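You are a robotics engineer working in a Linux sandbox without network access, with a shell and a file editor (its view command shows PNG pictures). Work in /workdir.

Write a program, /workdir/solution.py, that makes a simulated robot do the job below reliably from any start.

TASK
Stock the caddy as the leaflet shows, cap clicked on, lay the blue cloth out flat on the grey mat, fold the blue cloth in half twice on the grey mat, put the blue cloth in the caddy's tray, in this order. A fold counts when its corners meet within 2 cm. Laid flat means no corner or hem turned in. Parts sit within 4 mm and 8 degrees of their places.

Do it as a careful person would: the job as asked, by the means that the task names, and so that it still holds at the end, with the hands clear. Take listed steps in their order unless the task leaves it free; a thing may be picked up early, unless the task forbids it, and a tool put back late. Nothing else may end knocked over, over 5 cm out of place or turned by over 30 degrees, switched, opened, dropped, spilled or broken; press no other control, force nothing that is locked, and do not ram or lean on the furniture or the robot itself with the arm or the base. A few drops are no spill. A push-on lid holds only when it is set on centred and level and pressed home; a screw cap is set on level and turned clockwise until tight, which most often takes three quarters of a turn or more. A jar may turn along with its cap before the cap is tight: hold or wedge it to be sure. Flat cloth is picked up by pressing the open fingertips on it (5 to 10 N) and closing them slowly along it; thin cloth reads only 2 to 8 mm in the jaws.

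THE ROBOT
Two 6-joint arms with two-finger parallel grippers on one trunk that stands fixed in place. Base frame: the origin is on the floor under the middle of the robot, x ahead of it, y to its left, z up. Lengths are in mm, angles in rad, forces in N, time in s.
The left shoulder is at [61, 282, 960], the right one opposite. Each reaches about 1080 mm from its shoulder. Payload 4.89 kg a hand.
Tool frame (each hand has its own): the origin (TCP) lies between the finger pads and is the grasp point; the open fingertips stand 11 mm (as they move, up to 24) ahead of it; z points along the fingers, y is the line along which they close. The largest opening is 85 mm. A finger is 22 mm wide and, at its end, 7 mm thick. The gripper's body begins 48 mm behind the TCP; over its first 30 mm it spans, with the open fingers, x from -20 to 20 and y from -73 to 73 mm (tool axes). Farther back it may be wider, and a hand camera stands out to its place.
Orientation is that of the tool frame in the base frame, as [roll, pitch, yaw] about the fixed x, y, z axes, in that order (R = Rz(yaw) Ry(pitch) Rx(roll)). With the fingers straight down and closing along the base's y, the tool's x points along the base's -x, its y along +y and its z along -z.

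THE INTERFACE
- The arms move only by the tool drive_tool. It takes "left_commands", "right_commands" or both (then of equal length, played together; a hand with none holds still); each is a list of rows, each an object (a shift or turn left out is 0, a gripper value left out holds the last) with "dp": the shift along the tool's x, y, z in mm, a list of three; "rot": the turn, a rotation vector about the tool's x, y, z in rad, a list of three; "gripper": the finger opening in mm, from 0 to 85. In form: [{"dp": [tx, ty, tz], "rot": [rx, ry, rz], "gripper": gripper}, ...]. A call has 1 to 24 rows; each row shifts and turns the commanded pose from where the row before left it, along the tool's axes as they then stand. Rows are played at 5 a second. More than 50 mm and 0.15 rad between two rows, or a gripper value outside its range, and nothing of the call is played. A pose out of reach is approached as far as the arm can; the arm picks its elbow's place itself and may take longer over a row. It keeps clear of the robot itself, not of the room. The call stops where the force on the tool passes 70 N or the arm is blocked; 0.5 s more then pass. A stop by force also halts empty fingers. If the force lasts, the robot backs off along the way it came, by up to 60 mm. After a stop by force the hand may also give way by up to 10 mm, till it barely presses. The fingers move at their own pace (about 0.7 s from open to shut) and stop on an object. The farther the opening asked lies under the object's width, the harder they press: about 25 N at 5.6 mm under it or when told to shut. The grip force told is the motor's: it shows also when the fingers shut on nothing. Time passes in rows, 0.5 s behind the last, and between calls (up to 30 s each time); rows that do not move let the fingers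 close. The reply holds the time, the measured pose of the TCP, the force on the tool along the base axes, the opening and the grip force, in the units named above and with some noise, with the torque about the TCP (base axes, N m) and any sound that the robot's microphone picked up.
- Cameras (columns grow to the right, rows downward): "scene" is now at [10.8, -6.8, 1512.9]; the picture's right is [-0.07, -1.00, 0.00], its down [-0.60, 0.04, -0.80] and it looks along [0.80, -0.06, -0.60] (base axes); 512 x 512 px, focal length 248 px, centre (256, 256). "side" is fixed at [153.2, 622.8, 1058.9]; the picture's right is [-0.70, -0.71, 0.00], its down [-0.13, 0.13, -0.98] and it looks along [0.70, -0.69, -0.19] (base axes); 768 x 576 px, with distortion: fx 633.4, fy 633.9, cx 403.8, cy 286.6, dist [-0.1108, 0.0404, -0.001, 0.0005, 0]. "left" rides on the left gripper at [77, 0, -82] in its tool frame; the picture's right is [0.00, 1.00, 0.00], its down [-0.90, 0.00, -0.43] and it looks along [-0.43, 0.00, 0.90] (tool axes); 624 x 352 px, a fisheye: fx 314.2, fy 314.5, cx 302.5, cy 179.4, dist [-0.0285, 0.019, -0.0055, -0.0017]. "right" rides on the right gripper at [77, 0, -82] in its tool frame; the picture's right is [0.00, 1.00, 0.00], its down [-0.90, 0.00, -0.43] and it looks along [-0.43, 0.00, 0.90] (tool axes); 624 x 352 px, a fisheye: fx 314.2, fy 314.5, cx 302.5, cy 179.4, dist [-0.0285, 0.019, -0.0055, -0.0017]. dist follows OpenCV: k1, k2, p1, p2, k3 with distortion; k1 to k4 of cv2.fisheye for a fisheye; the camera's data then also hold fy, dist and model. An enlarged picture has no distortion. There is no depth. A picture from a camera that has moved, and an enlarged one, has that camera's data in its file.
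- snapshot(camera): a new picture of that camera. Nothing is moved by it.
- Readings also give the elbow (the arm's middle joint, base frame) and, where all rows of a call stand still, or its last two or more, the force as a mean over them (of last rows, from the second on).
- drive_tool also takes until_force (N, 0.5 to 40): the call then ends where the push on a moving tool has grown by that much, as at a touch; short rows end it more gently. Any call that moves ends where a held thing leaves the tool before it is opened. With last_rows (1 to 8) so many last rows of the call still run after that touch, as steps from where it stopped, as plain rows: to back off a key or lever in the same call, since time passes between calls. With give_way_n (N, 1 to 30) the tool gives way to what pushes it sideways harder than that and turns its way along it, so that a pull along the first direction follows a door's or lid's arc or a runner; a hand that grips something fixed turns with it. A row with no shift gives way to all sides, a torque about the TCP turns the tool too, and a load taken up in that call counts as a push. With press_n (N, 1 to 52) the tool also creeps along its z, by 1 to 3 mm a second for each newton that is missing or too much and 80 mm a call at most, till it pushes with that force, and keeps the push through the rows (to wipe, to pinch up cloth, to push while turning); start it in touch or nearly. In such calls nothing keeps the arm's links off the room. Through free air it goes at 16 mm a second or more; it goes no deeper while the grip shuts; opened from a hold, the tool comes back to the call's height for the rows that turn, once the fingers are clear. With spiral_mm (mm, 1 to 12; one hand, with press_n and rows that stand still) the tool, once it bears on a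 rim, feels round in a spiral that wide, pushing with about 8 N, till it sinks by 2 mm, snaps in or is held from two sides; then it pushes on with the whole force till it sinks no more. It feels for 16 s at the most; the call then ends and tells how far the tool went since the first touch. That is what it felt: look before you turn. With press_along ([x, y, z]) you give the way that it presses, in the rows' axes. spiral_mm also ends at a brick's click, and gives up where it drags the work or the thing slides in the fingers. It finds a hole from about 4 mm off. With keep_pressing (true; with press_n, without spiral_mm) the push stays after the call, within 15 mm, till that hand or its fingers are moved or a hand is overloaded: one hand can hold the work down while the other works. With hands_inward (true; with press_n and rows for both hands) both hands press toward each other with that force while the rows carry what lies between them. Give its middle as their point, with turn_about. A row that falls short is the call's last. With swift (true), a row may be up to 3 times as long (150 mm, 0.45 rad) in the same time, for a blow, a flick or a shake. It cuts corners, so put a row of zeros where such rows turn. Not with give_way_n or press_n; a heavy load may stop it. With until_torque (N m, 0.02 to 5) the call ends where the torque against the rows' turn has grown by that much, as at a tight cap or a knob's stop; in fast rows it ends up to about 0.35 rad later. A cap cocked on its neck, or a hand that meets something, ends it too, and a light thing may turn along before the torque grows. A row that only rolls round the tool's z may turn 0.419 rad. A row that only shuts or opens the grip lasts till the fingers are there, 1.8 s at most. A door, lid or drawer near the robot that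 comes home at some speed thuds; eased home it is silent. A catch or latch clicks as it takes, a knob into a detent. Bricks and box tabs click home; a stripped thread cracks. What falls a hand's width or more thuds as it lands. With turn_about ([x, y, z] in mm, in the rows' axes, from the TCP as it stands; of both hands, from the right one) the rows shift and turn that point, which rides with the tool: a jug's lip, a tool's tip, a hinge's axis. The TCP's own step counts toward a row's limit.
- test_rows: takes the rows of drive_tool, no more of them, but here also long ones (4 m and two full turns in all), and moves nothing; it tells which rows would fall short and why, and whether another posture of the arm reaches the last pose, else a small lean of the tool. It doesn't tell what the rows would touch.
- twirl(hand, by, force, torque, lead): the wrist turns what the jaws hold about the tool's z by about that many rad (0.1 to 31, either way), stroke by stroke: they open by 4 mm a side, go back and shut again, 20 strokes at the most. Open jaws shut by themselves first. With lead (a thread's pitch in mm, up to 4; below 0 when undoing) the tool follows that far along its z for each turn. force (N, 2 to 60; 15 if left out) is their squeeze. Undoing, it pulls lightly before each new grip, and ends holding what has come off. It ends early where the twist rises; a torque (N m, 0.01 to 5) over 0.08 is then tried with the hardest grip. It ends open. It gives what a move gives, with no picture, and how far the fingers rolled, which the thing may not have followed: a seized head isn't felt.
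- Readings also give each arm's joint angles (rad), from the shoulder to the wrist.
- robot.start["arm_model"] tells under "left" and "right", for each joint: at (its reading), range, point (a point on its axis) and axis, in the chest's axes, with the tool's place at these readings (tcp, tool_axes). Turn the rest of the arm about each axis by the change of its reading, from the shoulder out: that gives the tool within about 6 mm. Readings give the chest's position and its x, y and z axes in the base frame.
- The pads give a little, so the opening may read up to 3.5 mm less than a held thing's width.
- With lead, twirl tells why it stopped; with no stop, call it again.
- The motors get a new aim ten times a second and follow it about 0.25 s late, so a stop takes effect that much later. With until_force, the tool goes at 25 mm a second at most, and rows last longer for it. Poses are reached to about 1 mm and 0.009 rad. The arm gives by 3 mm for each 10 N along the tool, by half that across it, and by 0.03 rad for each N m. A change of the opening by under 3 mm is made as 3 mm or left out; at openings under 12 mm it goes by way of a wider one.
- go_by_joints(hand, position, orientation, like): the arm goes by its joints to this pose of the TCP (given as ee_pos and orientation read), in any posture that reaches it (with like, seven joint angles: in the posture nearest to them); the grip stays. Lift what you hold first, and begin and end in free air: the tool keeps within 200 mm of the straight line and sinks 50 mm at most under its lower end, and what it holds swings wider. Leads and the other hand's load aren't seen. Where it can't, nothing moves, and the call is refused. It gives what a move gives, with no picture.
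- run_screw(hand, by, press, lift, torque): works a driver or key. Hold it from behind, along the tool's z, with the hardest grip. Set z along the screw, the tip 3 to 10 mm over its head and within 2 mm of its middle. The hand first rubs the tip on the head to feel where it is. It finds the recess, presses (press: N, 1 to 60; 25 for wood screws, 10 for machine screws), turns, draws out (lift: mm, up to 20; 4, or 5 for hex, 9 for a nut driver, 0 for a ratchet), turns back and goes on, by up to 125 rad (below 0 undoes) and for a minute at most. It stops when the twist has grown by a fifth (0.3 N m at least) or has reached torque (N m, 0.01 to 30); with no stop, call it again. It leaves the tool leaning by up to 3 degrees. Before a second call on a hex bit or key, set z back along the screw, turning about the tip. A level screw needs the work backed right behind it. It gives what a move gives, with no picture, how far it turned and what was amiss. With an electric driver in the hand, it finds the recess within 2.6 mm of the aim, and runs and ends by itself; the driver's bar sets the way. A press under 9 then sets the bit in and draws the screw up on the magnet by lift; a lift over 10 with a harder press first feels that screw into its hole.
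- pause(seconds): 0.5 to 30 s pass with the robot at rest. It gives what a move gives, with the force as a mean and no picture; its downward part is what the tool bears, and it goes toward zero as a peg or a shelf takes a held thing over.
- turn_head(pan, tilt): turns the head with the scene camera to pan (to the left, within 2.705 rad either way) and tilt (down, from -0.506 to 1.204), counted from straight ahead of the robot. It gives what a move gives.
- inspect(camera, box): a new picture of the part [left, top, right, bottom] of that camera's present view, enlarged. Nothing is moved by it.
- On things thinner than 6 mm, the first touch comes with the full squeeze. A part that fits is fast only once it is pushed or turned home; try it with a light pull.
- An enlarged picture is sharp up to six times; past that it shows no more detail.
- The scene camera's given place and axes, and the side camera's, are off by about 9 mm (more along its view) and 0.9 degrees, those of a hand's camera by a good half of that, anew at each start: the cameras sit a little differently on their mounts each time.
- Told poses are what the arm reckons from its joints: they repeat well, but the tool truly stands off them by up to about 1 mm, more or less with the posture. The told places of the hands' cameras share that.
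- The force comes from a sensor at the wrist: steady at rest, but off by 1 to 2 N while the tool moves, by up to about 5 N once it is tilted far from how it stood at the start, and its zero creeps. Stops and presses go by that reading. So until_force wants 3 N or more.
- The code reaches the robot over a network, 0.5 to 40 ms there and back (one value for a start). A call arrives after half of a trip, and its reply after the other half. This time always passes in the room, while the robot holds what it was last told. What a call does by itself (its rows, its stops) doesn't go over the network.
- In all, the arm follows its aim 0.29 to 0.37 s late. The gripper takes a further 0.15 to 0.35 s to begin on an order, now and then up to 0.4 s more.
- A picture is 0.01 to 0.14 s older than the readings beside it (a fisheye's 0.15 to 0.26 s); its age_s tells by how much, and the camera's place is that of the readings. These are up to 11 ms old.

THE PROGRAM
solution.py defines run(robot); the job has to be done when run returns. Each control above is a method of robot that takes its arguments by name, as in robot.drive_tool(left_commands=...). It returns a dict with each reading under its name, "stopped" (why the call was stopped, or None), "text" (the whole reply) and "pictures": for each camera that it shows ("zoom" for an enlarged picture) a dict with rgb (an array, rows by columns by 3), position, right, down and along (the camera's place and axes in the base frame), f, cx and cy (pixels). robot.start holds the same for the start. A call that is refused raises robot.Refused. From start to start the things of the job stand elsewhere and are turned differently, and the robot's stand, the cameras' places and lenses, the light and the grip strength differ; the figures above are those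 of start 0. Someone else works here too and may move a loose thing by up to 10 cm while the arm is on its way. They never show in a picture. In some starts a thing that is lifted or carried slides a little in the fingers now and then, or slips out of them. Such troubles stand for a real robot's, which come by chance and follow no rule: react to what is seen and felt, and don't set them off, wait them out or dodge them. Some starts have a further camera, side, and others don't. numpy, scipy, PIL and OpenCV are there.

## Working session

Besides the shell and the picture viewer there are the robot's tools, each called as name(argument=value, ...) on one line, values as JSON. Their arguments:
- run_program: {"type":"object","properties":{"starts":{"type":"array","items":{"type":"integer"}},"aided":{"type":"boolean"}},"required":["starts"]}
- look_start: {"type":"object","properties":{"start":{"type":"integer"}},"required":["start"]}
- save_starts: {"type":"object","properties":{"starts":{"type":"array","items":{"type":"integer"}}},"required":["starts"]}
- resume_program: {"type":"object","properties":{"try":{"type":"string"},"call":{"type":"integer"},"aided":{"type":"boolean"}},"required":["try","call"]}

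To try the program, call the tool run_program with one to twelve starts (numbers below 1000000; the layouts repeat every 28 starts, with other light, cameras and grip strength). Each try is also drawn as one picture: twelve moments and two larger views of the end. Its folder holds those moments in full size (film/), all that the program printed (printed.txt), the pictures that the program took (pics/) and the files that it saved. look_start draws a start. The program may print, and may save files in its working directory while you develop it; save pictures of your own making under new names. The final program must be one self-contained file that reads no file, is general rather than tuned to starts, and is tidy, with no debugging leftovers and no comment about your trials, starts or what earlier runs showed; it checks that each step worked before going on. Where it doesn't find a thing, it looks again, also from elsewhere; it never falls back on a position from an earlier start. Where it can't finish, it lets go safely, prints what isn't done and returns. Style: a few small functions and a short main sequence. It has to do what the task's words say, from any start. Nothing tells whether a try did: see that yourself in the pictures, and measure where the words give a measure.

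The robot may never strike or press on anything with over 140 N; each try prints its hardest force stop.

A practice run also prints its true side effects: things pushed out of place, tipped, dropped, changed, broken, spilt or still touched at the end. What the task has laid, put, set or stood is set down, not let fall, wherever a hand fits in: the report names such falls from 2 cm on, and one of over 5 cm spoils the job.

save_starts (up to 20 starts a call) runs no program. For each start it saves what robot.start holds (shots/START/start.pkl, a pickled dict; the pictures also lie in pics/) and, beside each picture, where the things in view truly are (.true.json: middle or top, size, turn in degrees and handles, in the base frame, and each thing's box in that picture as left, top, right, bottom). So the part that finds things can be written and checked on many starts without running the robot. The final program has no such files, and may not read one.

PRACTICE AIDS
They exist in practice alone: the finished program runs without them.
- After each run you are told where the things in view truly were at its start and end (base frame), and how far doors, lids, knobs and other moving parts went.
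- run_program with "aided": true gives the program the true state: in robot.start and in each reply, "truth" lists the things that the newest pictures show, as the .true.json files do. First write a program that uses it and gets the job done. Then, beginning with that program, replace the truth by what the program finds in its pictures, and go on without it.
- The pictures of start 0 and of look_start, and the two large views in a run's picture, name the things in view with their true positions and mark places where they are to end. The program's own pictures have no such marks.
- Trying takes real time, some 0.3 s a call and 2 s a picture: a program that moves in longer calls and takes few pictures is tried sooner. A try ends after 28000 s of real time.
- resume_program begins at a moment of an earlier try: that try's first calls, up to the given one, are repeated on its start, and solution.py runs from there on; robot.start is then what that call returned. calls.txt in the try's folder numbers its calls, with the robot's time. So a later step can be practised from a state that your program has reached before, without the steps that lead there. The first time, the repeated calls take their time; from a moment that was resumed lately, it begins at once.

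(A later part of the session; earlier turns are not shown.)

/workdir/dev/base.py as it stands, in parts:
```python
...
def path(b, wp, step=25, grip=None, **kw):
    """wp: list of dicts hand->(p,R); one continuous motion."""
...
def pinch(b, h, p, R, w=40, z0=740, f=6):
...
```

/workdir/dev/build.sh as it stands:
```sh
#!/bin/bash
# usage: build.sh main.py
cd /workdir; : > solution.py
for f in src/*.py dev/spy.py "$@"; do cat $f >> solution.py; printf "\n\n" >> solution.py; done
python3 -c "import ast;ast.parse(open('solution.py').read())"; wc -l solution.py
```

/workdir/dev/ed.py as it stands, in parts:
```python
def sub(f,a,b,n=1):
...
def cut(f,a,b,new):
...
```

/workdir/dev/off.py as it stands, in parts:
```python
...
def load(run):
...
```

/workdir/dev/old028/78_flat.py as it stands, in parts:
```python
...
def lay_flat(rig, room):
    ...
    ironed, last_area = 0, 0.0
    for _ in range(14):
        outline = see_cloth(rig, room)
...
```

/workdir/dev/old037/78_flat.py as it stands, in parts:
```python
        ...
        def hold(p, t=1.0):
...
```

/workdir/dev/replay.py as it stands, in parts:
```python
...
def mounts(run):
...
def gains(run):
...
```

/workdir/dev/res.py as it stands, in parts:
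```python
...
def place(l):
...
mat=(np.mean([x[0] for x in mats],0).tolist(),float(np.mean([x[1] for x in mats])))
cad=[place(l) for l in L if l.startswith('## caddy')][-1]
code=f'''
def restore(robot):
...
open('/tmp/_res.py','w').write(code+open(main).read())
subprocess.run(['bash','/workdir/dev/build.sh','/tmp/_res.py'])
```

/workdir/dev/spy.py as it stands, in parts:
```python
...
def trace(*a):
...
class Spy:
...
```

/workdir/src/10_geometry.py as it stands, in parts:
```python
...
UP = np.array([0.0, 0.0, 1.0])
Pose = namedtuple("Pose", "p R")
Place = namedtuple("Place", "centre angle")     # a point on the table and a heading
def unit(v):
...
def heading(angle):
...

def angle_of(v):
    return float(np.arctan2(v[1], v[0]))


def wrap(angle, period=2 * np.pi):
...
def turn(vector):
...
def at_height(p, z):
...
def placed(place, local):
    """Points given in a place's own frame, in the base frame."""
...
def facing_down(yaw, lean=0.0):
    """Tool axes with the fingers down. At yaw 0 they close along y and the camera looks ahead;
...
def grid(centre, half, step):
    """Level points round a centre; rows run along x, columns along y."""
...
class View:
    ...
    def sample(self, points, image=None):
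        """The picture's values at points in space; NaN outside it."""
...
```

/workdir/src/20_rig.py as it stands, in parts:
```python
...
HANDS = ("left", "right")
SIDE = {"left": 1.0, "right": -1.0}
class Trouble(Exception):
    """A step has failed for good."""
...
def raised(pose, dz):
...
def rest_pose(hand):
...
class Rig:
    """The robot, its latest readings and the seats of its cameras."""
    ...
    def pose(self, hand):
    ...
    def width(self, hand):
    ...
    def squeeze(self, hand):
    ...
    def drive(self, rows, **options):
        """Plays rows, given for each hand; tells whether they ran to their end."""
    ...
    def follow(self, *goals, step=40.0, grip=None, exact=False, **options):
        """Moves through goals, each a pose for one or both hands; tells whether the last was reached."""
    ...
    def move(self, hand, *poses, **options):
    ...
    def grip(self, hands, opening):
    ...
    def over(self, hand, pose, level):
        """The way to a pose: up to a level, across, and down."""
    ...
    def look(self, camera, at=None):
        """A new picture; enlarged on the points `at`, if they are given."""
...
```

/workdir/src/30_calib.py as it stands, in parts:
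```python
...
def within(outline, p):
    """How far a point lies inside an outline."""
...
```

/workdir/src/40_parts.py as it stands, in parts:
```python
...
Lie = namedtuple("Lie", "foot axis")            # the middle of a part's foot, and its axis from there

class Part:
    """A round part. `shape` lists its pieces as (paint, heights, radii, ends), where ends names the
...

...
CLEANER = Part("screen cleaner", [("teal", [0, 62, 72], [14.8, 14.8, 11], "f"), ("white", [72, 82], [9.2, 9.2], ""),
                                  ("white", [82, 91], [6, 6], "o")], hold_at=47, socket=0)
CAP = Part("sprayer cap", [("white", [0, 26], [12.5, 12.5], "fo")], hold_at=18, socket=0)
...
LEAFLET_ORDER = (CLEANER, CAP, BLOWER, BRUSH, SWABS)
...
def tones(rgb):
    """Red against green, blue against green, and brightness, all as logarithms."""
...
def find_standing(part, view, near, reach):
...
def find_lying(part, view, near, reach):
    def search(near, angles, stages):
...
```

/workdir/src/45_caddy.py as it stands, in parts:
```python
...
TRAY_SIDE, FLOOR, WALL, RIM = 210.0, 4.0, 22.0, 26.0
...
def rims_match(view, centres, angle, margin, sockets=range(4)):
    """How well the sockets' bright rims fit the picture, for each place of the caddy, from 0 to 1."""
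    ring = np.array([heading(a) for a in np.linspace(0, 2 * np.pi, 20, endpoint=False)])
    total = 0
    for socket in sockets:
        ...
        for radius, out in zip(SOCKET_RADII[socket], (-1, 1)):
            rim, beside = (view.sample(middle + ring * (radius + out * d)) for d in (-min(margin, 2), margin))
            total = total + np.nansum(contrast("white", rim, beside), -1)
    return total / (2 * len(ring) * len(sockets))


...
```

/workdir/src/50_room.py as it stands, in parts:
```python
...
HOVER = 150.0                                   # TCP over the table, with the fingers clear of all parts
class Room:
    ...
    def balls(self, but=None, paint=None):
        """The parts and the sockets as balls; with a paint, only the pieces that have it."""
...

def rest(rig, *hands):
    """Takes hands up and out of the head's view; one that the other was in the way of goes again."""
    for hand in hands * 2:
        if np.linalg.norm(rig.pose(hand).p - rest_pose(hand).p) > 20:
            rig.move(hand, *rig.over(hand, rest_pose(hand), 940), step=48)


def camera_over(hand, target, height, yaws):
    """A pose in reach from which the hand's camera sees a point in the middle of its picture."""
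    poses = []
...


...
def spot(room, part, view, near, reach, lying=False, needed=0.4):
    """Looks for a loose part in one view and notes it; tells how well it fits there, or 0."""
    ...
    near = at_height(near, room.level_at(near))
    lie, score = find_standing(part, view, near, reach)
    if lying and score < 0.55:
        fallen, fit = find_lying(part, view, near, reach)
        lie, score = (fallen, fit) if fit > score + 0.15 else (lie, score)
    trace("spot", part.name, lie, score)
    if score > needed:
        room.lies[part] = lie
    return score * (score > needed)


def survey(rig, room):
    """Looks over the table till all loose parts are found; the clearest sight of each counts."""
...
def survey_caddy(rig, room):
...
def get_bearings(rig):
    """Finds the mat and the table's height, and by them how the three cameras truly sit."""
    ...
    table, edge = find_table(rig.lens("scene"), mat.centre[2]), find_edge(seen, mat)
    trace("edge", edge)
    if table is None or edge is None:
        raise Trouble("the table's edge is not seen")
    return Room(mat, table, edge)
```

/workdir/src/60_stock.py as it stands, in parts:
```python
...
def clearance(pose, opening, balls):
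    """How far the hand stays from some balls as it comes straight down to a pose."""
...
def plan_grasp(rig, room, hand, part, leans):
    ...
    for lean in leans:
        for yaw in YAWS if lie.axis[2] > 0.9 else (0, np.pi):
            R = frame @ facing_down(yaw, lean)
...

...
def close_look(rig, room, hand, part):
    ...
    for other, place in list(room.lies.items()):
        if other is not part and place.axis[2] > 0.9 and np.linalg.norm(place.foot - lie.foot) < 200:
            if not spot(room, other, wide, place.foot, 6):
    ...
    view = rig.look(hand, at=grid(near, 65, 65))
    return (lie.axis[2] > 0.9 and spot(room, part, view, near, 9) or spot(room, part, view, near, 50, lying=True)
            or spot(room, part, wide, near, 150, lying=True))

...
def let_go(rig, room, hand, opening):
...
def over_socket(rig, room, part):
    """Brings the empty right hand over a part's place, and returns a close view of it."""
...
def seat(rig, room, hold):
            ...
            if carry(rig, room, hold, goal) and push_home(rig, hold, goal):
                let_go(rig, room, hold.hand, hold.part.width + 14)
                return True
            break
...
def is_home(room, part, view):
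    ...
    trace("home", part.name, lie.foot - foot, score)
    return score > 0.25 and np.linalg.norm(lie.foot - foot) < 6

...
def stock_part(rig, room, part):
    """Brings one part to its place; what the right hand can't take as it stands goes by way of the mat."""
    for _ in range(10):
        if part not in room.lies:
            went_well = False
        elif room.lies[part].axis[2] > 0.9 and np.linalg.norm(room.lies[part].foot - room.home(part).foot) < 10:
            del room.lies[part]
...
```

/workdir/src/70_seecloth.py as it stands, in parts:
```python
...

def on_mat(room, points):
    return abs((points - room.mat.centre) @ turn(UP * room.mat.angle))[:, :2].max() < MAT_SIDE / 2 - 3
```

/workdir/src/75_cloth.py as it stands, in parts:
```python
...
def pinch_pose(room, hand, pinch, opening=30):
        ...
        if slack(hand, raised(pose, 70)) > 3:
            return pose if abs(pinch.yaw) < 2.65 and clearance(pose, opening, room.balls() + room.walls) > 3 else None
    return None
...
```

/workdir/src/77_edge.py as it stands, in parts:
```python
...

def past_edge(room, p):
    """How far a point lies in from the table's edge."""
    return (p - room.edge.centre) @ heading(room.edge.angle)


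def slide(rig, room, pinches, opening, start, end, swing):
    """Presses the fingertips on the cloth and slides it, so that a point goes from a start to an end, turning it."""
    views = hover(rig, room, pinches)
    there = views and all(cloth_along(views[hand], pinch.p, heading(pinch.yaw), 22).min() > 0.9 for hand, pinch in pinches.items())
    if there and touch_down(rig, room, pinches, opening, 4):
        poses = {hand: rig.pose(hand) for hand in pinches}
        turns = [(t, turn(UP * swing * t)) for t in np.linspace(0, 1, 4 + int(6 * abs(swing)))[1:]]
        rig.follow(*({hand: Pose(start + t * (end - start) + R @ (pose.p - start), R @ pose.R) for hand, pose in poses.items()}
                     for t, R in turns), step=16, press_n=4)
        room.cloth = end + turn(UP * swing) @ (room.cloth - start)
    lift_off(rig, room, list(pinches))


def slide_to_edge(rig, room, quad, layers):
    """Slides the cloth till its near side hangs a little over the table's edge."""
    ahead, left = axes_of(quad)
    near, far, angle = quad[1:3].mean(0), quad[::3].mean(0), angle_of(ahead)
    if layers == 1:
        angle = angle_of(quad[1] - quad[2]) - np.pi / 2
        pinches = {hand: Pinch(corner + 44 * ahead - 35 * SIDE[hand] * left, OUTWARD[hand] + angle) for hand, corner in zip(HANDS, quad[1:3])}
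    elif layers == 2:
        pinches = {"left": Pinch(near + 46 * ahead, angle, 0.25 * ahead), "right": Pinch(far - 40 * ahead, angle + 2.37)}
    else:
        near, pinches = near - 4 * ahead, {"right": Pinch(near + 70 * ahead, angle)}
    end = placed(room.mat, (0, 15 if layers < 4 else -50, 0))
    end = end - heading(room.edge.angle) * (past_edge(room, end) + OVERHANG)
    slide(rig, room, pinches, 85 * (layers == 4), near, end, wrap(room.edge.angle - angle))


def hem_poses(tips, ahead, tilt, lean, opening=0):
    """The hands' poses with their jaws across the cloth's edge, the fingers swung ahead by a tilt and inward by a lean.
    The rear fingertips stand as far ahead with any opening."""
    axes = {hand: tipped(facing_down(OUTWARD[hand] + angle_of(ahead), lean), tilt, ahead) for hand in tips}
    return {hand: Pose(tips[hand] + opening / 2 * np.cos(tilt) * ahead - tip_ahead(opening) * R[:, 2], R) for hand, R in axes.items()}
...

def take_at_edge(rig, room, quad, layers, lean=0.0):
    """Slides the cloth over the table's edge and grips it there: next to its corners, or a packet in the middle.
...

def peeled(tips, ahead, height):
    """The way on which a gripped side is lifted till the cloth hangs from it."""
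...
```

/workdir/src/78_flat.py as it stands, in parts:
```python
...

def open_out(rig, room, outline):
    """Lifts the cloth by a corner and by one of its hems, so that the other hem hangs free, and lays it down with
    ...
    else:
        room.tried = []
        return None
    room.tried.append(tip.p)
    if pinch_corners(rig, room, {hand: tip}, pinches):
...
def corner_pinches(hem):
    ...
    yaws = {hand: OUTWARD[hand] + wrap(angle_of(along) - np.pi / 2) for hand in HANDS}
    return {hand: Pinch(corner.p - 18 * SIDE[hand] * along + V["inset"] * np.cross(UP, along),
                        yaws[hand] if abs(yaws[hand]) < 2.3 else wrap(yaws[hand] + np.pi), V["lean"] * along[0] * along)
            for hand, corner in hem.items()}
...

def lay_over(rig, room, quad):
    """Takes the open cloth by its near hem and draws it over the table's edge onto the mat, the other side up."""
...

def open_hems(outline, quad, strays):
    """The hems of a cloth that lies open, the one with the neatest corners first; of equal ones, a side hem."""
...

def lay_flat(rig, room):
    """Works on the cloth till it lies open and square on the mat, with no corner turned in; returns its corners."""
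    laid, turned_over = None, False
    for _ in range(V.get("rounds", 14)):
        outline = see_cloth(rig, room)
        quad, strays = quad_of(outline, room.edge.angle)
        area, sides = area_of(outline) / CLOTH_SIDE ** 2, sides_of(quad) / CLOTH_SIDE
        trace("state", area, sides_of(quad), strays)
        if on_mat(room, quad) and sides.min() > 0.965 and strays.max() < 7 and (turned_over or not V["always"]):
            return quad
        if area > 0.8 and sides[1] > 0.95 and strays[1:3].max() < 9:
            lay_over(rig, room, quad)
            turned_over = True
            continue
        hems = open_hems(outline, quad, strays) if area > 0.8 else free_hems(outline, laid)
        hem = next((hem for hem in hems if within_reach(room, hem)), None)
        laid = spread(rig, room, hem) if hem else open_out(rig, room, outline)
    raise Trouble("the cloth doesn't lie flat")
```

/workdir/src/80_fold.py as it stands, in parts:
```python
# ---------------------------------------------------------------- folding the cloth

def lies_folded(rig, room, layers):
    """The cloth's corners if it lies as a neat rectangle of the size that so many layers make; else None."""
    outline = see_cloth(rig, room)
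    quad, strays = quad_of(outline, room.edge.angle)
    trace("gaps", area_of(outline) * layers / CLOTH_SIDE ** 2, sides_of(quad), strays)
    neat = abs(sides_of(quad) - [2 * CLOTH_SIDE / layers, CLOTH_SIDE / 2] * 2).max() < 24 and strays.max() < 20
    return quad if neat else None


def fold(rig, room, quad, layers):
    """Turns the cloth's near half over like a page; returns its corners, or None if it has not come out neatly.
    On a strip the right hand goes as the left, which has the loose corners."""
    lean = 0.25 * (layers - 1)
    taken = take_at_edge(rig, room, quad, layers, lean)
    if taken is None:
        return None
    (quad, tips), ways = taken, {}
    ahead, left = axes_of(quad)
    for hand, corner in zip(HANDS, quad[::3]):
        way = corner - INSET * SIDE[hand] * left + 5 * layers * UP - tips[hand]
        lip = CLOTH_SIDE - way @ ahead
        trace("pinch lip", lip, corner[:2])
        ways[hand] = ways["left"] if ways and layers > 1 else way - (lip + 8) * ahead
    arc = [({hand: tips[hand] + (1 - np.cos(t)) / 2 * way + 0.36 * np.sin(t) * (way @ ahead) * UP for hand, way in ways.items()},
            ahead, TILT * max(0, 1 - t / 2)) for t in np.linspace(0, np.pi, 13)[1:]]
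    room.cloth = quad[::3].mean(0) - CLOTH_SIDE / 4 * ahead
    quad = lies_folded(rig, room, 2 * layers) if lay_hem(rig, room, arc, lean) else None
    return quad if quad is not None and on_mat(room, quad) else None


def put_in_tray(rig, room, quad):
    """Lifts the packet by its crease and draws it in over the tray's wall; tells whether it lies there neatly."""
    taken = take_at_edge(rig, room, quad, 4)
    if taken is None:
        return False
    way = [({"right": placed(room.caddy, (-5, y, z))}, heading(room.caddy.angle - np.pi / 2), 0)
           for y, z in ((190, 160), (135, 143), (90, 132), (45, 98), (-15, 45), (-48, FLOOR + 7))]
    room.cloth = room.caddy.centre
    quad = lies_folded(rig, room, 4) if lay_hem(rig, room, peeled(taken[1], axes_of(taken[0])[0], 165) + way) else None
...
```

```bash
cd /workdir; mkdir -p dev/old071 && cp src/*.py dev/old071/; cat > /tmp/e.py <<'EOF'
import sys; sys.path.insert(0,'/workdir/dev')
from ed import *
# ---- stocking
cut('50_room.py','def rest(rig, *hands):','def camera_over','''def rest(rig, *hands):
    """Takes hands up and out of the head's view; one that has not got there then goes straight."""
    for level in (940, 0):
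        for hand in hands:
            if np.linalg.norm(rig.pose(hand).p - rest_pose(hand).p) > 20:
                rig.move(hand, *rig.over(hand, rest_pose(hand), level), step=48)


''')
sub('50_room.py','''    if lying and score < 0.55:
        fallen, fit = find_lying(part, view, near, reach)
        lie, score = (fallen, fit) if fit > score + 0.15 else (lie, score)
''','''    if lying and score < 0.7:
        fallen, fit = find_lying(part, view, near, reach)
        lead = -0.1 if part in room.lies and not stands(room.lies[part]) else 0.1
        lie, score = (fallen, fit) if fit > score + lead else (lie, score)
''')
sub('40_parts.py','''class Part:''','''def stands(lie):
    return lie.axis[2] > 0.9


class Part:''')
sub('60_stock.py','if lie.axis[2] > 0.9 else (0, np.pi)','if stands(lie) else (0, np.pi)')
sub('60_stock.py','place.axis[2] > 0.9 and','stands(place) and')
sub('60_stock.py','room.lies[part].axis[2] > 0.9','stands(room.lies[part])',2)
sub('60_stock.py','''    return (lie.axis[2] > 0.9 and spot(room, part, view, near, 9) or spot(room, part, view, near, 50, lying=True)
            or spot(room, part, wide, near, 150, lying=True))''','''    return any(spot(room, part, seen, near, reach, lying=True) for seen, reach in ((view, 12), (view, 50), (wide, 150)))''')
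sub('60_stock.py','''                let_go(rig, room, hold.hand, hold.part.width + 14)
                return True''','''                dragged = at_height(rig.pose(hold.hand).p - goal.p, 0)
                room.caddy = Place(room.caddy.centre + dragged, room.caddy.angle)
                let_go(rig, room, hold.hand, hold.part.width + 14)
                return True''')
sub('60_stock.py','np.linalg.norm(lie.foot - foot) < 6','np.linalg.norm(lie.foot - foot) < 8')
# ---- cloth
cut('77_edge.py','def past_edge','def slide(','')
sub('70_seecloth.py','def on_mat(room, points):','''def past_edge(room, p):
    """How far a point lies in from the table's edge."""
    return (p - room.edge.centre) @ heading(room.edge.angle)


def misfit(rig, room, layers):
    """How far, seen from above, the cloth is from the rectangle that so many layers make; and its corners."""
    rest(rig, "left")
    rig.move("right", *rig.over("right", camera_over("right", room.cloth, 530 - 35 * layers, [0.0]), room.level + 250), grip=85)
    rig.drive({"right": [{}]})
    outline = cloth_outline(rig.look("right", at=grid(room.cloth, 200, 200)), room.cloth, 200)
    if outline is None:
        return np.inf, None
    quad, strays = quad_of(outline, room.edge.angle)
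    trace("gaps", layers, area_of(outline) * layers / CLOTH_SIDE ** 2, sides_of(quad), strays)
    sides = [CLOTH_SIDE / (2 if layers == 4 else 1), CLOTH_SIDE / min(layers, 2)] * 2
    return max(0.7 * abs(sides_of(quad) - sides).max(), strays.max()), quad


def on_mat(room, points):''')
sub('75_cloth.py','''            return pose if abs(pinch.yaw) < 2.65 and clearance(pose, opening, room.balls() + room.walls) > 3 else None''',
'''            free = past_edge(room, pinch.p) > 16 and clearance(pose, opening, room.balls() + room.walls) > 3
            return pose if free and abs(pinch.yaw) < 2.65 else None''')
sub('77_edge.py','heading(pinch.yaw), 22)','heading(pinch.yaw), 12)')
cut('77_edge.py','def slide_to_edge','def hem_poses','''def slide_to_edge(rig, room, quad, layers):
    """Slides the cloth till its near side hangs a little over the table's edge. A single layer can only be pulled."""
    ahead, left = axes_of(quad)
    near, far, angle = quad[1:3].mean(0), quad[::3].mean(0), angle_of(ahead)
    if layers == 1:
        angle = angle_of(quad[1] - quad[2]) - np.pi / 2
        depths = np.where(past_edge(room, quad[1:3]) < -OVERHANG - 6, 200, 46)
        pinches = {hand: Pinch(corner + depth * ahead - 35 * SIDE[hand] * left, OUTWARD[hand] + angle)
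                   for hand, corner, depth in zip(HANDS, quad[1:3], depths)}
    elif layers == 2:
        depth = max(46, 20 - past_edge(room, near))
        pinches = {"left": Pinch(near + depth * ahead, angle, 0.25 * ahead), "right": Pinch(far - 40 * ahead, angle + 2.37)}
    else:
        near, pinches = near - 4 * ahead, {"right": Pinch(near + 70 * ahead, angle)}
    end = placed(room.mat, (0, 15 if layers < 4 else -50, 0))
    end = end - heading(room.edge.angle) * (past_edge(room, end) + OVERHANG)
    slide(rig, room, pinches, 85 * (layers == 4), near, end, wrap(room.edge.angle - angle))


''')
cut('77_edge.py','def take_at_edge','def peeled','''def take_at_edge(rig, room, layers, lean=0.0):
    """Slides the cloth over the table's edge and grips it there: next to its corners, or a packet in the middle.
    Returns the cloth's corners and the fingertips' places, or None."""
    for least, most in ((12, 30), (12, 33), (10, 42), (10, 42), (10, 42)):
        outline = see_cloth(rig, room)
        quad, _ = quad_of(outline, room.edge.angle)
        overhang = -past_edge(room, quad[1:3])
        trace("pinch overhang", past_edge(room, quad), sides_of(quad))
        if not 0.76 < layers * area_of(outline) / CLOTH_SIDE ** 2 < 1.3:
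            break
        if overhang.min() < least or overhang.max() > most or not on_mat(room, quad[::3]):
            slide_to_edge(rig, room, quad, layers)
            continue
        ahead, left = axes_of(quad)
        points = {"left": quad[1] - INSET * left, "right": quad[2] + INSET * left} if layers < 4 else {"right": quad[1:3].mean(0)}
        tips = {hand: p - (past_edge(room, p) + 4.5) * ahead + 3 * UP for hand, p in points.items()}
        if grip_hem(rig, tips, ahead, lean, layers):
            return quad, tips
    return None


''')
sub('78_flat.py','V["inset"]','24'); sub('78_flat.py','V["lean"]','0.5')
sub('78_flat.py','''def open_out(rig, room, outline):''','''def bring_back(rig, room, outline):
    """Picks the cloth up with whichever hand gets at it, and lets it down on the mat."""
    middle = outline.mean(0)
    for p in [middle, *(middle + 0.7 * (outline[::20] - middle))]:
        for hand in HANDS if p[1] > 0 else HANDS[::-1]:
            pinches = {hand: Pinch(p, 0.0)}
            if within(outline[:, :2].astype(np.float32), p) > 12 and pinch_pose(room, hand, pinches[hand]):
                if hover(rig, room, pinches) and pinch_up(rig, room, pinches):
                    lift(rig, [hand], CLOTH_SIDE)
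                return give_up(rig, room, [hand])


def open_out(rig, room, outline):''')
sub('78_flat.py','''        room.tried = []
        return None
''','''        room.tried = []
        return bring_back(rig, room, outline)
''')
cut('78_flat.py','def lay_over','def open_hems','''def lay_over(rig, room):
    """Takes the open cloth by its near hem and draws it over the table's edge onto the mat, the other side up."""
    taken = take_at_edge(rig, room, 1)
    if taken is None:
        return False
    tips, ahead, room.cloth = taken[1], heading(room.edge.angle), placed(room.mat, (-36, 26, 0))
    middle = (tips["left"] + tips["right"]) / 2
    way = laying_way(room, room.cloth + (CLOTH_SIDE / 2 - 22) * ahead, ahead, CLOTH_SIDE - 20, landing=[(0, 5)])
    way = [({hand: p + tip - middle for hand, tip in tips.items()}, ahead, 0.12) for p in way]
    return lay_hem(rig, room, peeled(tips, ahead, CLOTH_SIDE) + way)


''')
cut('78_flat.py','def lay_flat',None,'''def lay_flat(rig, room):
    """Works on the cloth till it lies open and square on the mat, with no corner or hem turned in.
    Where a move has changed nothing, another is tried."""
    laid, last, stuck, allowed = None, 0, 0, 7
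    for _ in range(18):
        outline = see_cloth(rig, room)
        quad, strays = quad_of(outline, room.edge.angle)
        trace("state", area_of(outline) / CLOTH_SIDE ** 2, sides_of(quad), strays)
        is_open = area_of(outline) > 0.8 * CLOTH_SIDE ** 2
        stuck, last = (stuck + 1) * int(abs(quad - last).max() < 6), quad
        if is_open and not stuck and sides_of(quad)[1] > 0.93 * CLOTH_SIDE and strays[1:3].max() < 16:
            if lay_over(rig, room):
                error, quad = misfit(rig, room, 1)
                if error < allowed and on_mat(room, quad):
                    return
                last, allowed = 0, allowed + 1
            continue
        hems = open_hems(outline, quad, strays) if is_open else free_hems(outline, laid)
        hems = [hem for hem in hems if within_reach(room, hem)][max(stuck - 1, 0):]
        laid = spread(rig, room, hems[0]) if hems else open_out(rig, room, outline)
    raise Trouble("the cloth doesn't lie flat")
''')
open('/workdir/src/80_fold.py','w').write('''# ---------------------------------------------------------------- folding the cloth

def fold(rig, room, layers):
    """Turns the cloth's near half over like a page; tells whether it has come out neatly on the mat.
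    On a strip the right hand goes as the left, which has the loose corners."""
    lean = 0.25 * (layers - 1)
    taken = take_at_edge(rig, room, layers, lean)
    if taken is None:
        return False
    (quad, tips), ways = taken, {}
    ahead, left = axes_of(quad)
    for hand, far, near in zip(HANDS, quad[::3], quad[1:3]):
        way = far - INSET * SIDE[hand] * left + 5 * layers * UP - tips[hand]
        length = past_edge(room, far) + past_edge(room, near) + 1.5 * layers
        ways[hand] = ways["left"] if ways and layers > 1 else way + (length - way @ ahead) * ahead
    arc = [({hand: tips[hand] + (1 - np.cos(t)) / 2 * way + 0.36 * np.sin(t) * (way @ ahead) * UP for hand, way in ways.items()},
            ahead, TILT * max(0, 1 - t / 2)) for t in np.linspace(0, np.pi, 13)[1:]]
    room.cloth = quad[::3].mean(0) - CLOTH_SIDE / 4 * ahead
    if not lay_hem(rig, room, arc, lean):
        return False
    error, quad = misfit(rig, room, 2 * layers)
    return error < 14 and on_mat(room, quad)


def tray_way(room):
    """The way of the packet's crease in over the tray's left wall."""
    return [({"right": placed(room.caddy, (-5, y, z))}, heading(room.caddy.angle - np.pi / 2), 0)
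            for y, z in ((190, 160), (135, 143), (90, 132), (45, 98), (-15, 45), (-48, FLOOR + 7))]


def put_in_tray(rig, room):
    """Lifts the packet by its crease and lays it in the tray; tells whether it lies there neatly."""
    survey_caddy(rig, room)
    taken = take_at_edge(rig, room, 4)
    if taken is None:
        return False
    quad, tips = taken
    rig.follow(*(hem_poses(*stop, 0) for stop in peeled(tips, axes_of(quad)[0], 165) + tray_way(room)[:1]), step=14)
    follow_caddy(rig, room)
    room.cloth = room.caddy.centre
    if not lay_hem(rig, room, tray_way(room)):
        return False
    error, quad = misfit(rig, room, 4)
    return error < 16 and abs((quad - room.caddy.centre) @ turn(UP * room.caddy.angle)).max() < TRAY_SIDE / 2
''')
open('/workdir/src/90_main.py','w').write('''# ---------------------------------------------------------------- the job

def stow_cloth(rig, room):
    """Lays the cloth flat, folds it twice and puts it in the tray; begins anew where a step comes out badly."""
    for _ in range(4):
        lay_flat(rig, room)
        if fold(rig, room, 1) and fold(rig, room, 2) and put_in_tray(rig, room):
            return
    raise Trouble("the cloth doesn't stay neatly folded")


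def check_caddy(rig, room):
    """Looks once more at each part in its place."""
    for part in LEAFLET_ORDER:
        if not is_home(room, part, over_socket(rig, room, part)):
            raise Trouble("the " + part.name + " is not seen in its place")


def withdraw(rig):
    """Sets down whatever the hands still hold, and takes them clear."""
    for hand in HANDS:
        if rig.squeeze(hand) > 5 and rig.width(hand) > 1:
            rig.move(hand, raised(rig.pose(hand), -350), step=5, until_force=5)
            rig.grip([hand], min(85, rig.width(hand) + 20))
    rest(rig, *HANDS)


def run(robot):
    rig = Rig(Spy(robot))
    steps = [("stocking the caddy", stock_caddy),
             ("laying out, folding and stowing the cloth", stow_cloth),
             ("the last check of the parts", check_caddy)]
    try:
        room = get_bearings(rig)
        while steps:
            steps[0][1](rig, room)
            steps.pop(0)
    except (Trouble, robot.Refused) as trouble:
        print(f"Stopped: {trouble}. Not done:", "; ".join(name for name, _ in steps))
    withdraw(rig)
''')
sub('50_room.py','''    trace("edge", edge)
''','''    trace("edge", edge)
    trace("table", *(rig.mounts[c].round(5).tolist() for c in ("scene", "left", "right")))
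    trace("gains", {k: np.round(v, 3).tolist() for k, v in rig.gains.items()})
''')
EOF
python3 /tmp/e.py; grep -n "def misfit" src/*.py; grep -n "V\[\|V.get\|peek" src/*.py
```

```text
src/30_calib.py:75:    def misfit(x, edges):
src/70_seecloth.py:114:def misfit(rig, room, layers):
```

```bash
cd /workdir; sed -i 's/misfit(rig, room/deviation(rig, room/' src/7*.py src/80_fold.py; python3 - <<'EOF'
s=open('/workdir/dev/res.py').read()
s=s.replace("cad=[place(l) for l in L if l.startswith('## caddy')][-1]","cad=[place(l) for l in L if l.startswith('## caddy') and float(l.split()[-1])>0.6][-1]")
open('/workdir/dev/res.py','w').write(s)
EOF
cat > /tmp/c1.py <<'EOF'
def run(robot):
    rig, room = restore(robot)
    room.seated = [CLEANER]
    survey(rig, room)
    lie = room.lies[CAP]; mid = lie.foot + 13 * lie.axis
    for hand, yaw in (("right", angle_of(lie.axis)), ("left", angle_of(lie.axis)), ("right", angle_of(-lie.axis)), ("left", angle_of(-lie.axis))):
        if SIDE[hand] * yaw > 0: continue
        rest(rig, *HANDS)
        for lean in (0.3, 0.6):
            R = facing_down(yaw, lean); sight = R @ unit([-0.3, 0, 1])
            pose = Pose(mid + sight * 200 / sight[2] - R @ [77, 0, -82], R)
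            rig.move(hand, *rig.over(hand, pose, room.level + HOVER), grip=85, exact=True)
            rig.look(hand, at=grid(mid, 40, 40))
    rest(rig, *HANDS)
    fetch(rig, room, CAP)
    rest(rig, *HANDS)
    survey(rig, room)
    stock_part(rig, room, CAP)
EOF
python3 dev/res.py 028_start5 /tmp/c1.py; grep -n "" runs/028_start5/calls.txt | sed -n 100,107p | cut -c1-120
```

```text
1826 solution.py
100:100 183.2 s drive_tool
101:101 185.0 s drive_tool
102:102 186.6 s drive_tool
103:103 189.0 s drive_tool
104:104 192.2 s drive_tool
105:105 192.2 s inspect
106:106 192.5 s inspect
107:107 198.3 s drive_tool
```

resume_program(try="028_start5", call=104, aided=true)

```text
start 5: the program ran to its end; ended at 437 s after 135 calls; force stops 0; side effects: none; picture: runs/072_start5/film.png
truly, at the start (base frame, mm): screen cleaner middle [871.0, 349.0, 786.0], turned -117.0 degrees; dust blower middle [857.0, 277.0, 796.0], turned -107.0 degrees; lens brush middle [900.0, 216.0, 787.0], turned -90.0 degrees; swab tube middle [1006.0, 361.0, 781.0], turned -85.0 degrees; sprayer cap middle [865.0, 166.0, 753.0], turned -99.0 degrees; blue cloth middle [756.0, 256.0, 757.0], its own corners [[801.0, 354.0, 741.0], [755.0, 279.0, 741.0], [644.0, 172.0, 741.0], [820.0, 243.0, 741.0]], 21% lying open; grey mat top [825.0, -50.0, 740.0], turned -90.0 degrees; caddy's tray top [775.0, -372.0, 744.0], turned -90.0 degrees; screen care caddy middle [800.0, -372.0, 753.0], turned -90.0 degrees
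truly, at the end (base frame, mm): screen cleaner middle [907.0, -289.0, 790.0], turned -121.0 degrees; dust blower middle [857.0, 277.0, 796.0], turned -107.0 degrees; lens brush middle [900.0, 216.0, 787.0], turned -90.0 degrees; swab tube middle [1006.0, 361.0, 781.0], turned -85.0 degrees; sprayer cap middle [907.0, -289.0, 829.0], turned -174.0 degrees; blue cloth middle [756.0, 256.0, 757.0], its own corners [[801.0, 354.0, 741.0], [755.0, 279.0, 741.0], [644.0, 172.0, 741.0], [820.0, 243.0, 741.0]], 21% lying open; grey mat top [825.0, -50.0, 740.0], turned -90.0 degrees; caddy's tray top [775.0, -372.0, 744.0], turned -90.0 degrees; screen care caddy middle [800.0, -372.0, 753.0], turned -90.0 degrees; leaflet middle [1108.0, -27.0, 873.0], turned -95.0 degrees
```

```bash
cd /workdir; grep -E "^##|T sprayer|!!" runs/072_start5/log.txt | grep -vE "spot (dust|lens|swab)|table|gains" | cut -c1-150 | awk '/T sprayer/{t=$0;next}{if(t)print t;t="";print}' | head -70; python3 dev/pics.py 072_start5 3 23
```

```text
## calib ([823.76 -50.56 739.58], -0.001)
## caddy ([ 774.77 -373.56  739.56], 0.007)
## spot sprayer cap ([862.12  88.25 752.08], [-0.3   0.95  0.  ]) 0.792
2 198.0 drive right=20 r[859.5, 48.6, 902.3] F[0.4, 0.0, -0.7] w85.3 g0.0 !!  |  {'right hand out of reach, approached as far as the arm can': 'row 17
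4 199.4 drive right=6 r[887.8, -13.7, 921.2] F[0.0, -0.1, 0.0] w85.3 g0.1 !!  |  {'right hand out of reach, approached as far as the arm can': 'row 3 
## spot sprayer cap ([860.09  87.3  752.08], [-0.2   0.98  0.  ]) 0.788
## grasp left sprayer cap [855.66 109.18 768.21] 1.771 [ 0.54  0.   -0.84]
      T sprayer cap [[781.0, -28.0, 764.0], 173]
26 242.7 drive left=10 until_force=4 l[769.7, -22.2, 783.9] F[4.7, 0.8, 2.0] w23.2 g41.8 !! stopped in row 4 (left hand): the force on the tool change
      T sprayer cap [[781.0, -28.0, 754.0], 173]
## stand True [-0.21  0.31 22.09]
      T sprayer cap [[783.0, -28.0, 753.0], 180]
## spot sprayer cap ([1042.01  177.94  739.58], [0. 0. 1.]) 0.287
## spot sprayer cap ([782.26 -28.31 739.58], [0. 0. 1.]) 0.746
## socket sprayer cap [ 774.02 -374.56  739.56] 0.479
## spot sprayer cap ([780.26 -28.81 739.58], [0. 0. 1.]) 0.887
## grasp right sprayer cap [780.26 -28.81 766.08] 1.571 [-0.  0. -1.]
      T sprayer cap [[836.0, -292.0, 793.0], 180]
## follow ([ 773.52 -372.56  739.56], 0.003) 0.604 0.573
      T sprayer cap [[906.0, -291.0, 875.0], 180]
51 287.7 drive right=13 until_force=8 r[906.5, -291.1, 863.1] F[0.6, 0.2, 1.5] w24.8 g41.7 !! stopped in row 8 (right hand): the force on the tool cha
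      T sprayer cap [[907.0, -291.0, 850.0], 180]
## gap 20.315
52 304.9 drive right=2 press_n=9 spiral_mm=5 r[904.1, -295.5, 863.2] F[1.9, 0.5, 8.2] w24.8 g41.7 !!  |  {'the right tool went since the first touch':
      T sprayer cap [[904.0, -296.0, 850.0], 180]
## gap after spiral 20.415
53 309.3 drive right=22 r[784.4, -31.4, 783.2] F[0.0, -0.7, 0.1] w0.0 g33.8 !! stopped in row 20 (right hand): the held thing left the tool; the comma
      T sprayer cap [[789.0, -64.0, 752.0], 89]
## stand False [ 0.61 -1.29 16.4 ]
## caddy ([ 774.77 -374.56  739.58], 0.011) 0.860
## spot sprayer cap ([1042.01  177.94  739.58], [0. 0. 1.]) 0.285
## spot sprayer cap ([778.6  -54.57 752.08], [ 0.66 -0.75  0.  ]) 0.744
## spot sprayer cap ([796.22 -73.79 752.08], [-0.68  0.73  0.  ]) 0.772
## spot sprayer cap ([778.85 -55.32 752.08], [ 0.66 -0.75  0.  ]) 0.672
## spot sprayer cap ([795.69 -74.51 752.08], [-0.65  0.76  0.  ]) 0.792
## spot sprayer cap ([779.4  -54.85 752.08], [ 0.63 -0.78  0.  ]) 0.656
## caddy ([ 774.77 -374.56  739.58], 0.011) 0.863
## spot sprayer cap ([1042.26  178.19  739.58], [0. 0. 1.]) 0.279
## spot sprayer cap ([778.6  -54.57 752.08], [ 0.66 -0.75  0.  ]) 0.745
## spot sprayer cap ([795.44 -74.51 752.08], [-0.65  0.76  0.  ]) 0.789
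## spot sprayer cap ([780.21 -54.66 752.08], [ 0.6 -0.8  0. ]) 0.655
## spot sprayer cap ([778.59 -54.11 752.08], [ 0.65 -0.76  0.  ]) 0.773
## grasp right sprayer cap [793.88 -72.05 766.96] -0.865 [ 0.7   0.   -0.72]
      T sprayer cap [[785.0, -30.0, 777.0], 1]
102 387.3 drive right=8 until_force=4 r[770.9, -37.2, 763.6] F[2.3, -1.0, 0.5] w24.4 g41.7 !! stopped in row 7 (right hand): the force on the tool cha
      T sprayer cap [[784.0, -29.0, 755.0], 1]
## stand True [-0.31  0.58  0.22]
      T sprayer cap [[784.0, -29.0, 753.0], 0]
## socket sprayer cap [ 775.27 -373.81  739.58] 0.481
## spot sprayer cap ([782.04 -30.02 739.58], [0. 0. 1.]) 0.890
## grasp right sprayer cap [782.04 -30.02 766.08] 1.571 [-0.  0. -1.]
      T sprayer cap [[838.0, -291.0, 792.0], 0]
## follow ([ 772.27 -373.81  739.58], -0.012) 0.523 0.533
      T sprayer cap [[907.0, -289.0, 874.0], 0]
125 428.6 drive right=13 until_force=8 r[908.0, -290.3, 850.5] F[0.3, -0.5, -0.9] w24.8 g42.0 !! stopped in row 11 (right hand): the force on the tool
      T sprayer cap [[908.0, -290.0, 837.0], 0]
## gap 8.400
      T sprayer cap [[907.0, -289.0, 829.0], 0]
## home sprayer cap [-1.5  -0.25  0.  ] 0.843
```

View /tmp/a.png

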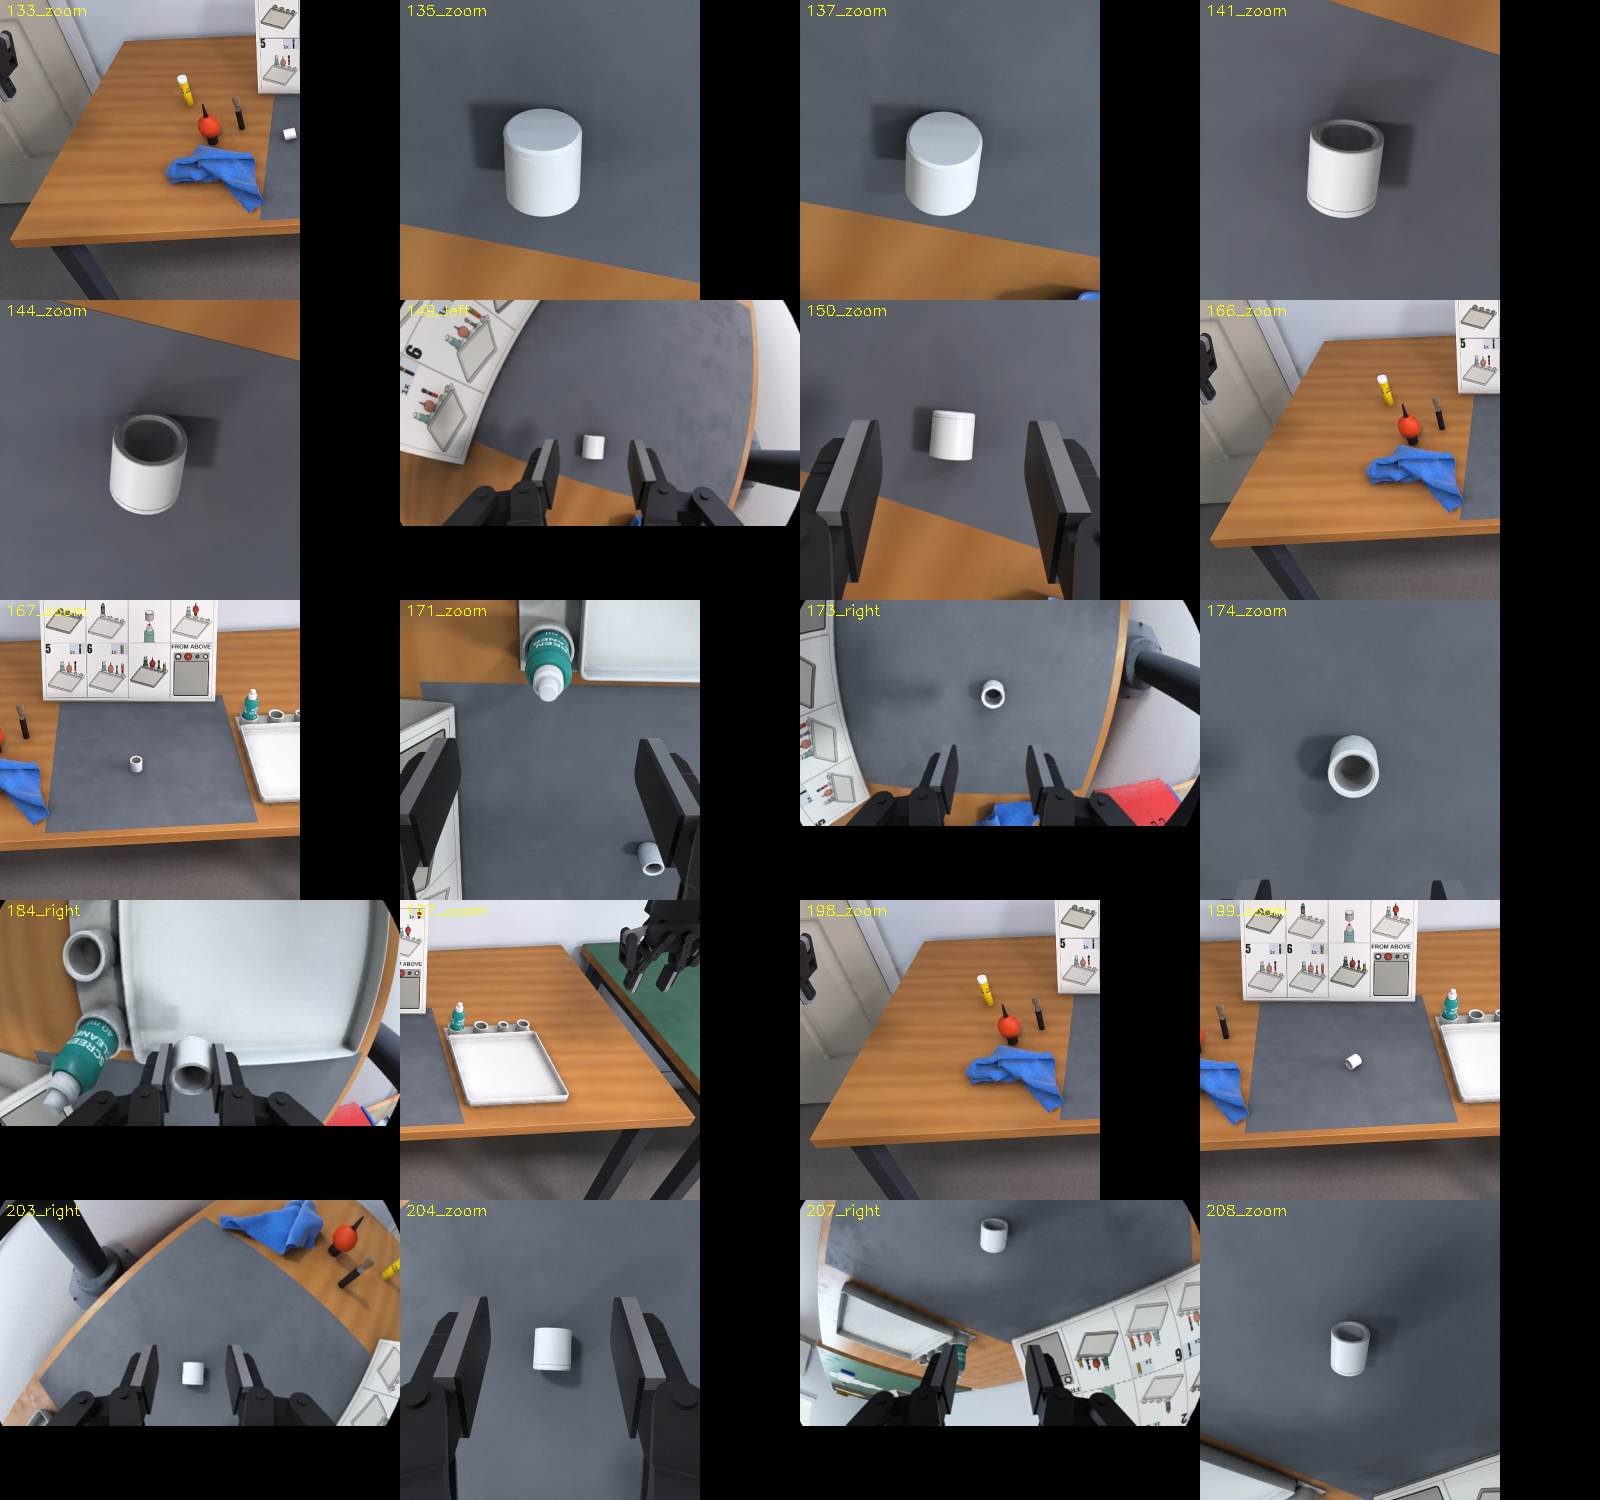

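```bash
cd /workdir; for d in runs/01[1-9]_* runs/02[0-8]_*; do f=$d/log.txt; [ -f $f ] || continue; n=$(grep -c "^## grasp" $f); [ $n -gt 0 ] && echo -n "$(basename $d | sed 's/_start/:/') $(grep -c 'left the tool' $f)/$n  "; done; echo; grep -h -A2 "left the tool" runs/02[0-8]_*/log.txt | grep "T " | cut -c1-90 | head -20; grep -h "^## stand\|^## gap " runs/028_*/log.txt | awk '{print $NF}' | tr -d ']' | sort -n | tr '\n' ' '
```

```text
011:0 0/12  011:2 0/6  011:20 0/2  011:3 1/10  011:6 0/13  011:8 0/4  013:0 0/9  013:1 0/11  013:12 0/10  013:2 0/16  013:20 0/10  013:23 0/10  013:3 1/11  013:4 0/9  013:5 1/6  013:6 0/4  013:7 0/12  013:8 0/13  014:0 0/11  014:12 0/10  014:13 0/10  014:14 0/10  014:15 0/10  014:16 0/2  014:2 0/10  014:3 0/10  014:4 0/10  014:5 0/10  014:6 0/10  014:7 0/10  028:0 0/10  028:1 2/11  028:12 0/10  028:16 0/4  028:2 0/10  028:22 0/10  028:3 0/10  028:4 0/10  028:5 1/3  028:6 0/10  028:7 0/10  028:9 0/11  
      T dust blower [[733.0, 54.0, 764.0], 83]
      T blue cloth [[769.0, 69.0, 855.0], [[809.0, 3.0, 741.0], [774.0, 90.0, 808.0], [778
      T sprayer cap [[859.0, 101.0, 752.0], 88]
-2.201 -0.601 -0.401 -0.401 -0.300 -0.200 -0.200 -0.200 -0.200 -0.100 -0.100 -0.100 -0.100 -0.100 -0.100 -0.100 -0.100 -0.100 -0.099 -0.098 -0.001                                                      -0.000 0.000 0.001 0.099 0.100 0.100 0.100 0.100 0.100 0.101 0.103 0.103 0.198 0.200 0.200 0.202 0.204 0.299 0.300 0.39 0.400 0.400 0.497 1.300 1.501 2.09 2.200 2.204 2.300 4.100 6.900 7.700 7.800 7.800 8.900 
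```

```bash
cd /workdir; cat > /tmp/t.py <<'EOF'
import sys; sys.path.insert(0,'/workdir/dev')
from off import *
import os
ring=np.array([heading(a) for a in np.linspace(0,2*np.pi,12,endpoint=False)])
for run in sorted(os.path.basename(d) for d in glob.glob('/workdir/runs/028_*')+glob.glob('/workdir/runs/072_*')):
    L,view=load(run); last=None; out=[]
    for l in L:
        if l[:1].isdigit(): last=l
        elif l.startswith('## spot sprayer') and '[0. 0. 1.]' in l and 'inspe' in last and float(l.split()[-1])>0.5:
            p=np.array([float(x) for x in re.search(r'\(\[([^\]]*)\]',l)[1].split()])
            v=view(last.split()[0]); m,r=(np.median(tones(v.sample(p+26*UP+k*ring))[2]) for k in (3,10.5))
            out.append(f"{last.split()[3][7]}{m-r:.2f}")
    print(run,*out[:9])
EOF
python3 /tmp/t.py
```

```text
028_start0 s-0.02 l-0.01 r0.00
028_start1 s-0.05 l0.00 r-0.00
028_start12 s-0.03 l-0.00 r0.01
028_start16 s-0.02 l-0.01 r-0.00
028_start2 s-0.05 l0.00 r-0.00
028_start22 s-0.02 l0.00 r0.00
028_start3 s-0.01 l-0.00 r-0.01
028_start4 s-0.04 l0.00 r-0.00
028_start5 s-0.02 l-0.00 r0.03 r0.02
028_start6 s-0.03 l-0.02 r-0.00
028_start7 s-0.02 l0.01 l-0.00 r-0.01
028_start9 s-0.02 l0.00 r-0.00 s-0.01 r0.00
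072_start5 s-0.71 r-1.47 r0.00
```

```bash
cd /workdir; cat > /tmp/e.py <<'EOF'
import sys; sys.path.insert(0,'/workdir/dev')
from ed import *
s=open('/workdir/src/40_parts.py').read()
open('/workdir/src/40_parts.py','w').write(s+'''

def cap_lie(view, lie, last_axis):
    """A cap on its side is taken to point as it last did, or else ahead. One that stands with its dark mouth up
    is taken to lie pointing ahead: standing that up then truly lays it so."""
    axis = lie.axis * np.sign(lie.axis @ (last_axis + 0.01 * heading(0)))
    if stands(lie):
        middle, rim = (np.median(tones(view.sample(lie.foot + CAP.height * UP + radius * RING))[2]) for radius in (3, 10.5))
        axis = heading(0) if middle < rim - 0.3 else UP
    return Lie(lie.foot + (lie.axis - axis) * CAP.height / 2, axis)
''')
sub('10_geometry.py','''def angle_of(v):''','''RING = np.array([heading(angle) for angle in np.linspace(0, 2 * np.pi, 20, endpoint=False)])


def angle_of(v):''')
sub('45_caddy.py','''    ring = np.array([heading(a) for a in np.linspace(0, 2 * np.pi, 20, endpoint=False)])
''','')
sub('45_caddy.py','middle + ring *','middle + RING *'); sub('45_caddy.py','len(ring)','len(RING)')
cut('50_room.py','''    lie, score = find_standing(part, view, near, reach)
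    if lying''','''    return score * (score > needed)''','''    last = room.lies.get(part, Lie(near, UP))
    lie, score = find_standing(part, view, near, reach)
    if lying and score < 0.7:
        fallen, fit = find_lying(part, view, near, reach)
        lie, score = (fallen, fit) if fit > score + (0.1 if stands(last) else -0.1) else (lie, score)
    trace("spot", part.name, lie, score)
    if score > needed:
        room.lies[part] = cap_lie(view, lie, last.axis) if part is CAP else lie
''')
sub('60_stock.py','for _ in range(10):','for _ in range(14):')
EOF
python3 /tmp/e.py; cat > /tmp/c1.py <<'EOF'
def run(robot):
    rig, room = restore(robot)
    room.seated = [CLEANER]
    survey(rig, room)
    stock_part(rig, room, CAP)
EOF
python3 dev/res.py 028_start5 /tmp/c1.py; grep -n "stand True" -B1 runs/072_start5/log.txt | head -3 | cut -c1-80; sed -n '132,142p' runs/072_start5/calls.txt; grep -E "^(2[5-9]|3[0-2]) " runs/072_start5/log.txt | cut -c1-90
```

```text
1825 solution.py
46-      T sprayer cap [[781.0, -28.0, 754.0], 173]
47:## stand True [-0.21  0.31 22.09]
--
132 241.3 s drive_tool
133 242.7 s drive_tool
134 244.5 s drive_tool
135 246.9 s drive_tool
136 250.4 s drive_tool
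137 250.4 s inspect
138 252.3 s inspect
139 256.3 s drive_tool
140 257.5 s drive_tool
141 257.5 s inspect
142 260.4 s drive_tool
25 241.3 drive left=4 l[770.0, -22.4, 793.3] F[4.1, 0.8, 0.7] w23.2 g41.8
26 242.7 drive left=10 until_force=4 l[769.7, -22.2, 783.9] F[4.7, 0.8, 2.0] w23.2 g41.8 !
27 244.5 drive left=2 l[769.7, -22.2, 783.9] F[4.2, 1.5, 1.3] w42.8 g0.2
28 246.9 drive left=9 l[769.8, -22.4, 889.4] F[4.4, 1.0, 0.8] w42.8 g0.1
29 250.4 drive left=14 l[597.7, 481.0, 1097.9] F[0.2, 0.6, -0.1] w42.8 g0.0
30 None inspe camera=scene box=[89, 226, 233, 311]
31 None inspe camera=scene box=[193, 223, 331, 305]
32 256.3 drive right=16 r[906.7, -290.5, 904.0] F[-0.1, -0.1, -0.2] w70.4 g0.1
```

```bash
cd /workdir; cat > /tmp/c1.py <<'EOF'
def run(robot):
    rig, room = restore(robot)
    room.seated = [CLEANER]
    survey(rig, room)
    for part in LEAFLET_ORDER[1:]:
        stock_part(rig, room, part)
    stow_cloth(rig, room)
    check_caddy(rig, room)
    withdraw(rig)
EOF
python3 dev/res.py 028_start5 /tmp/c1.py
```

```text
1829 solution.py
```

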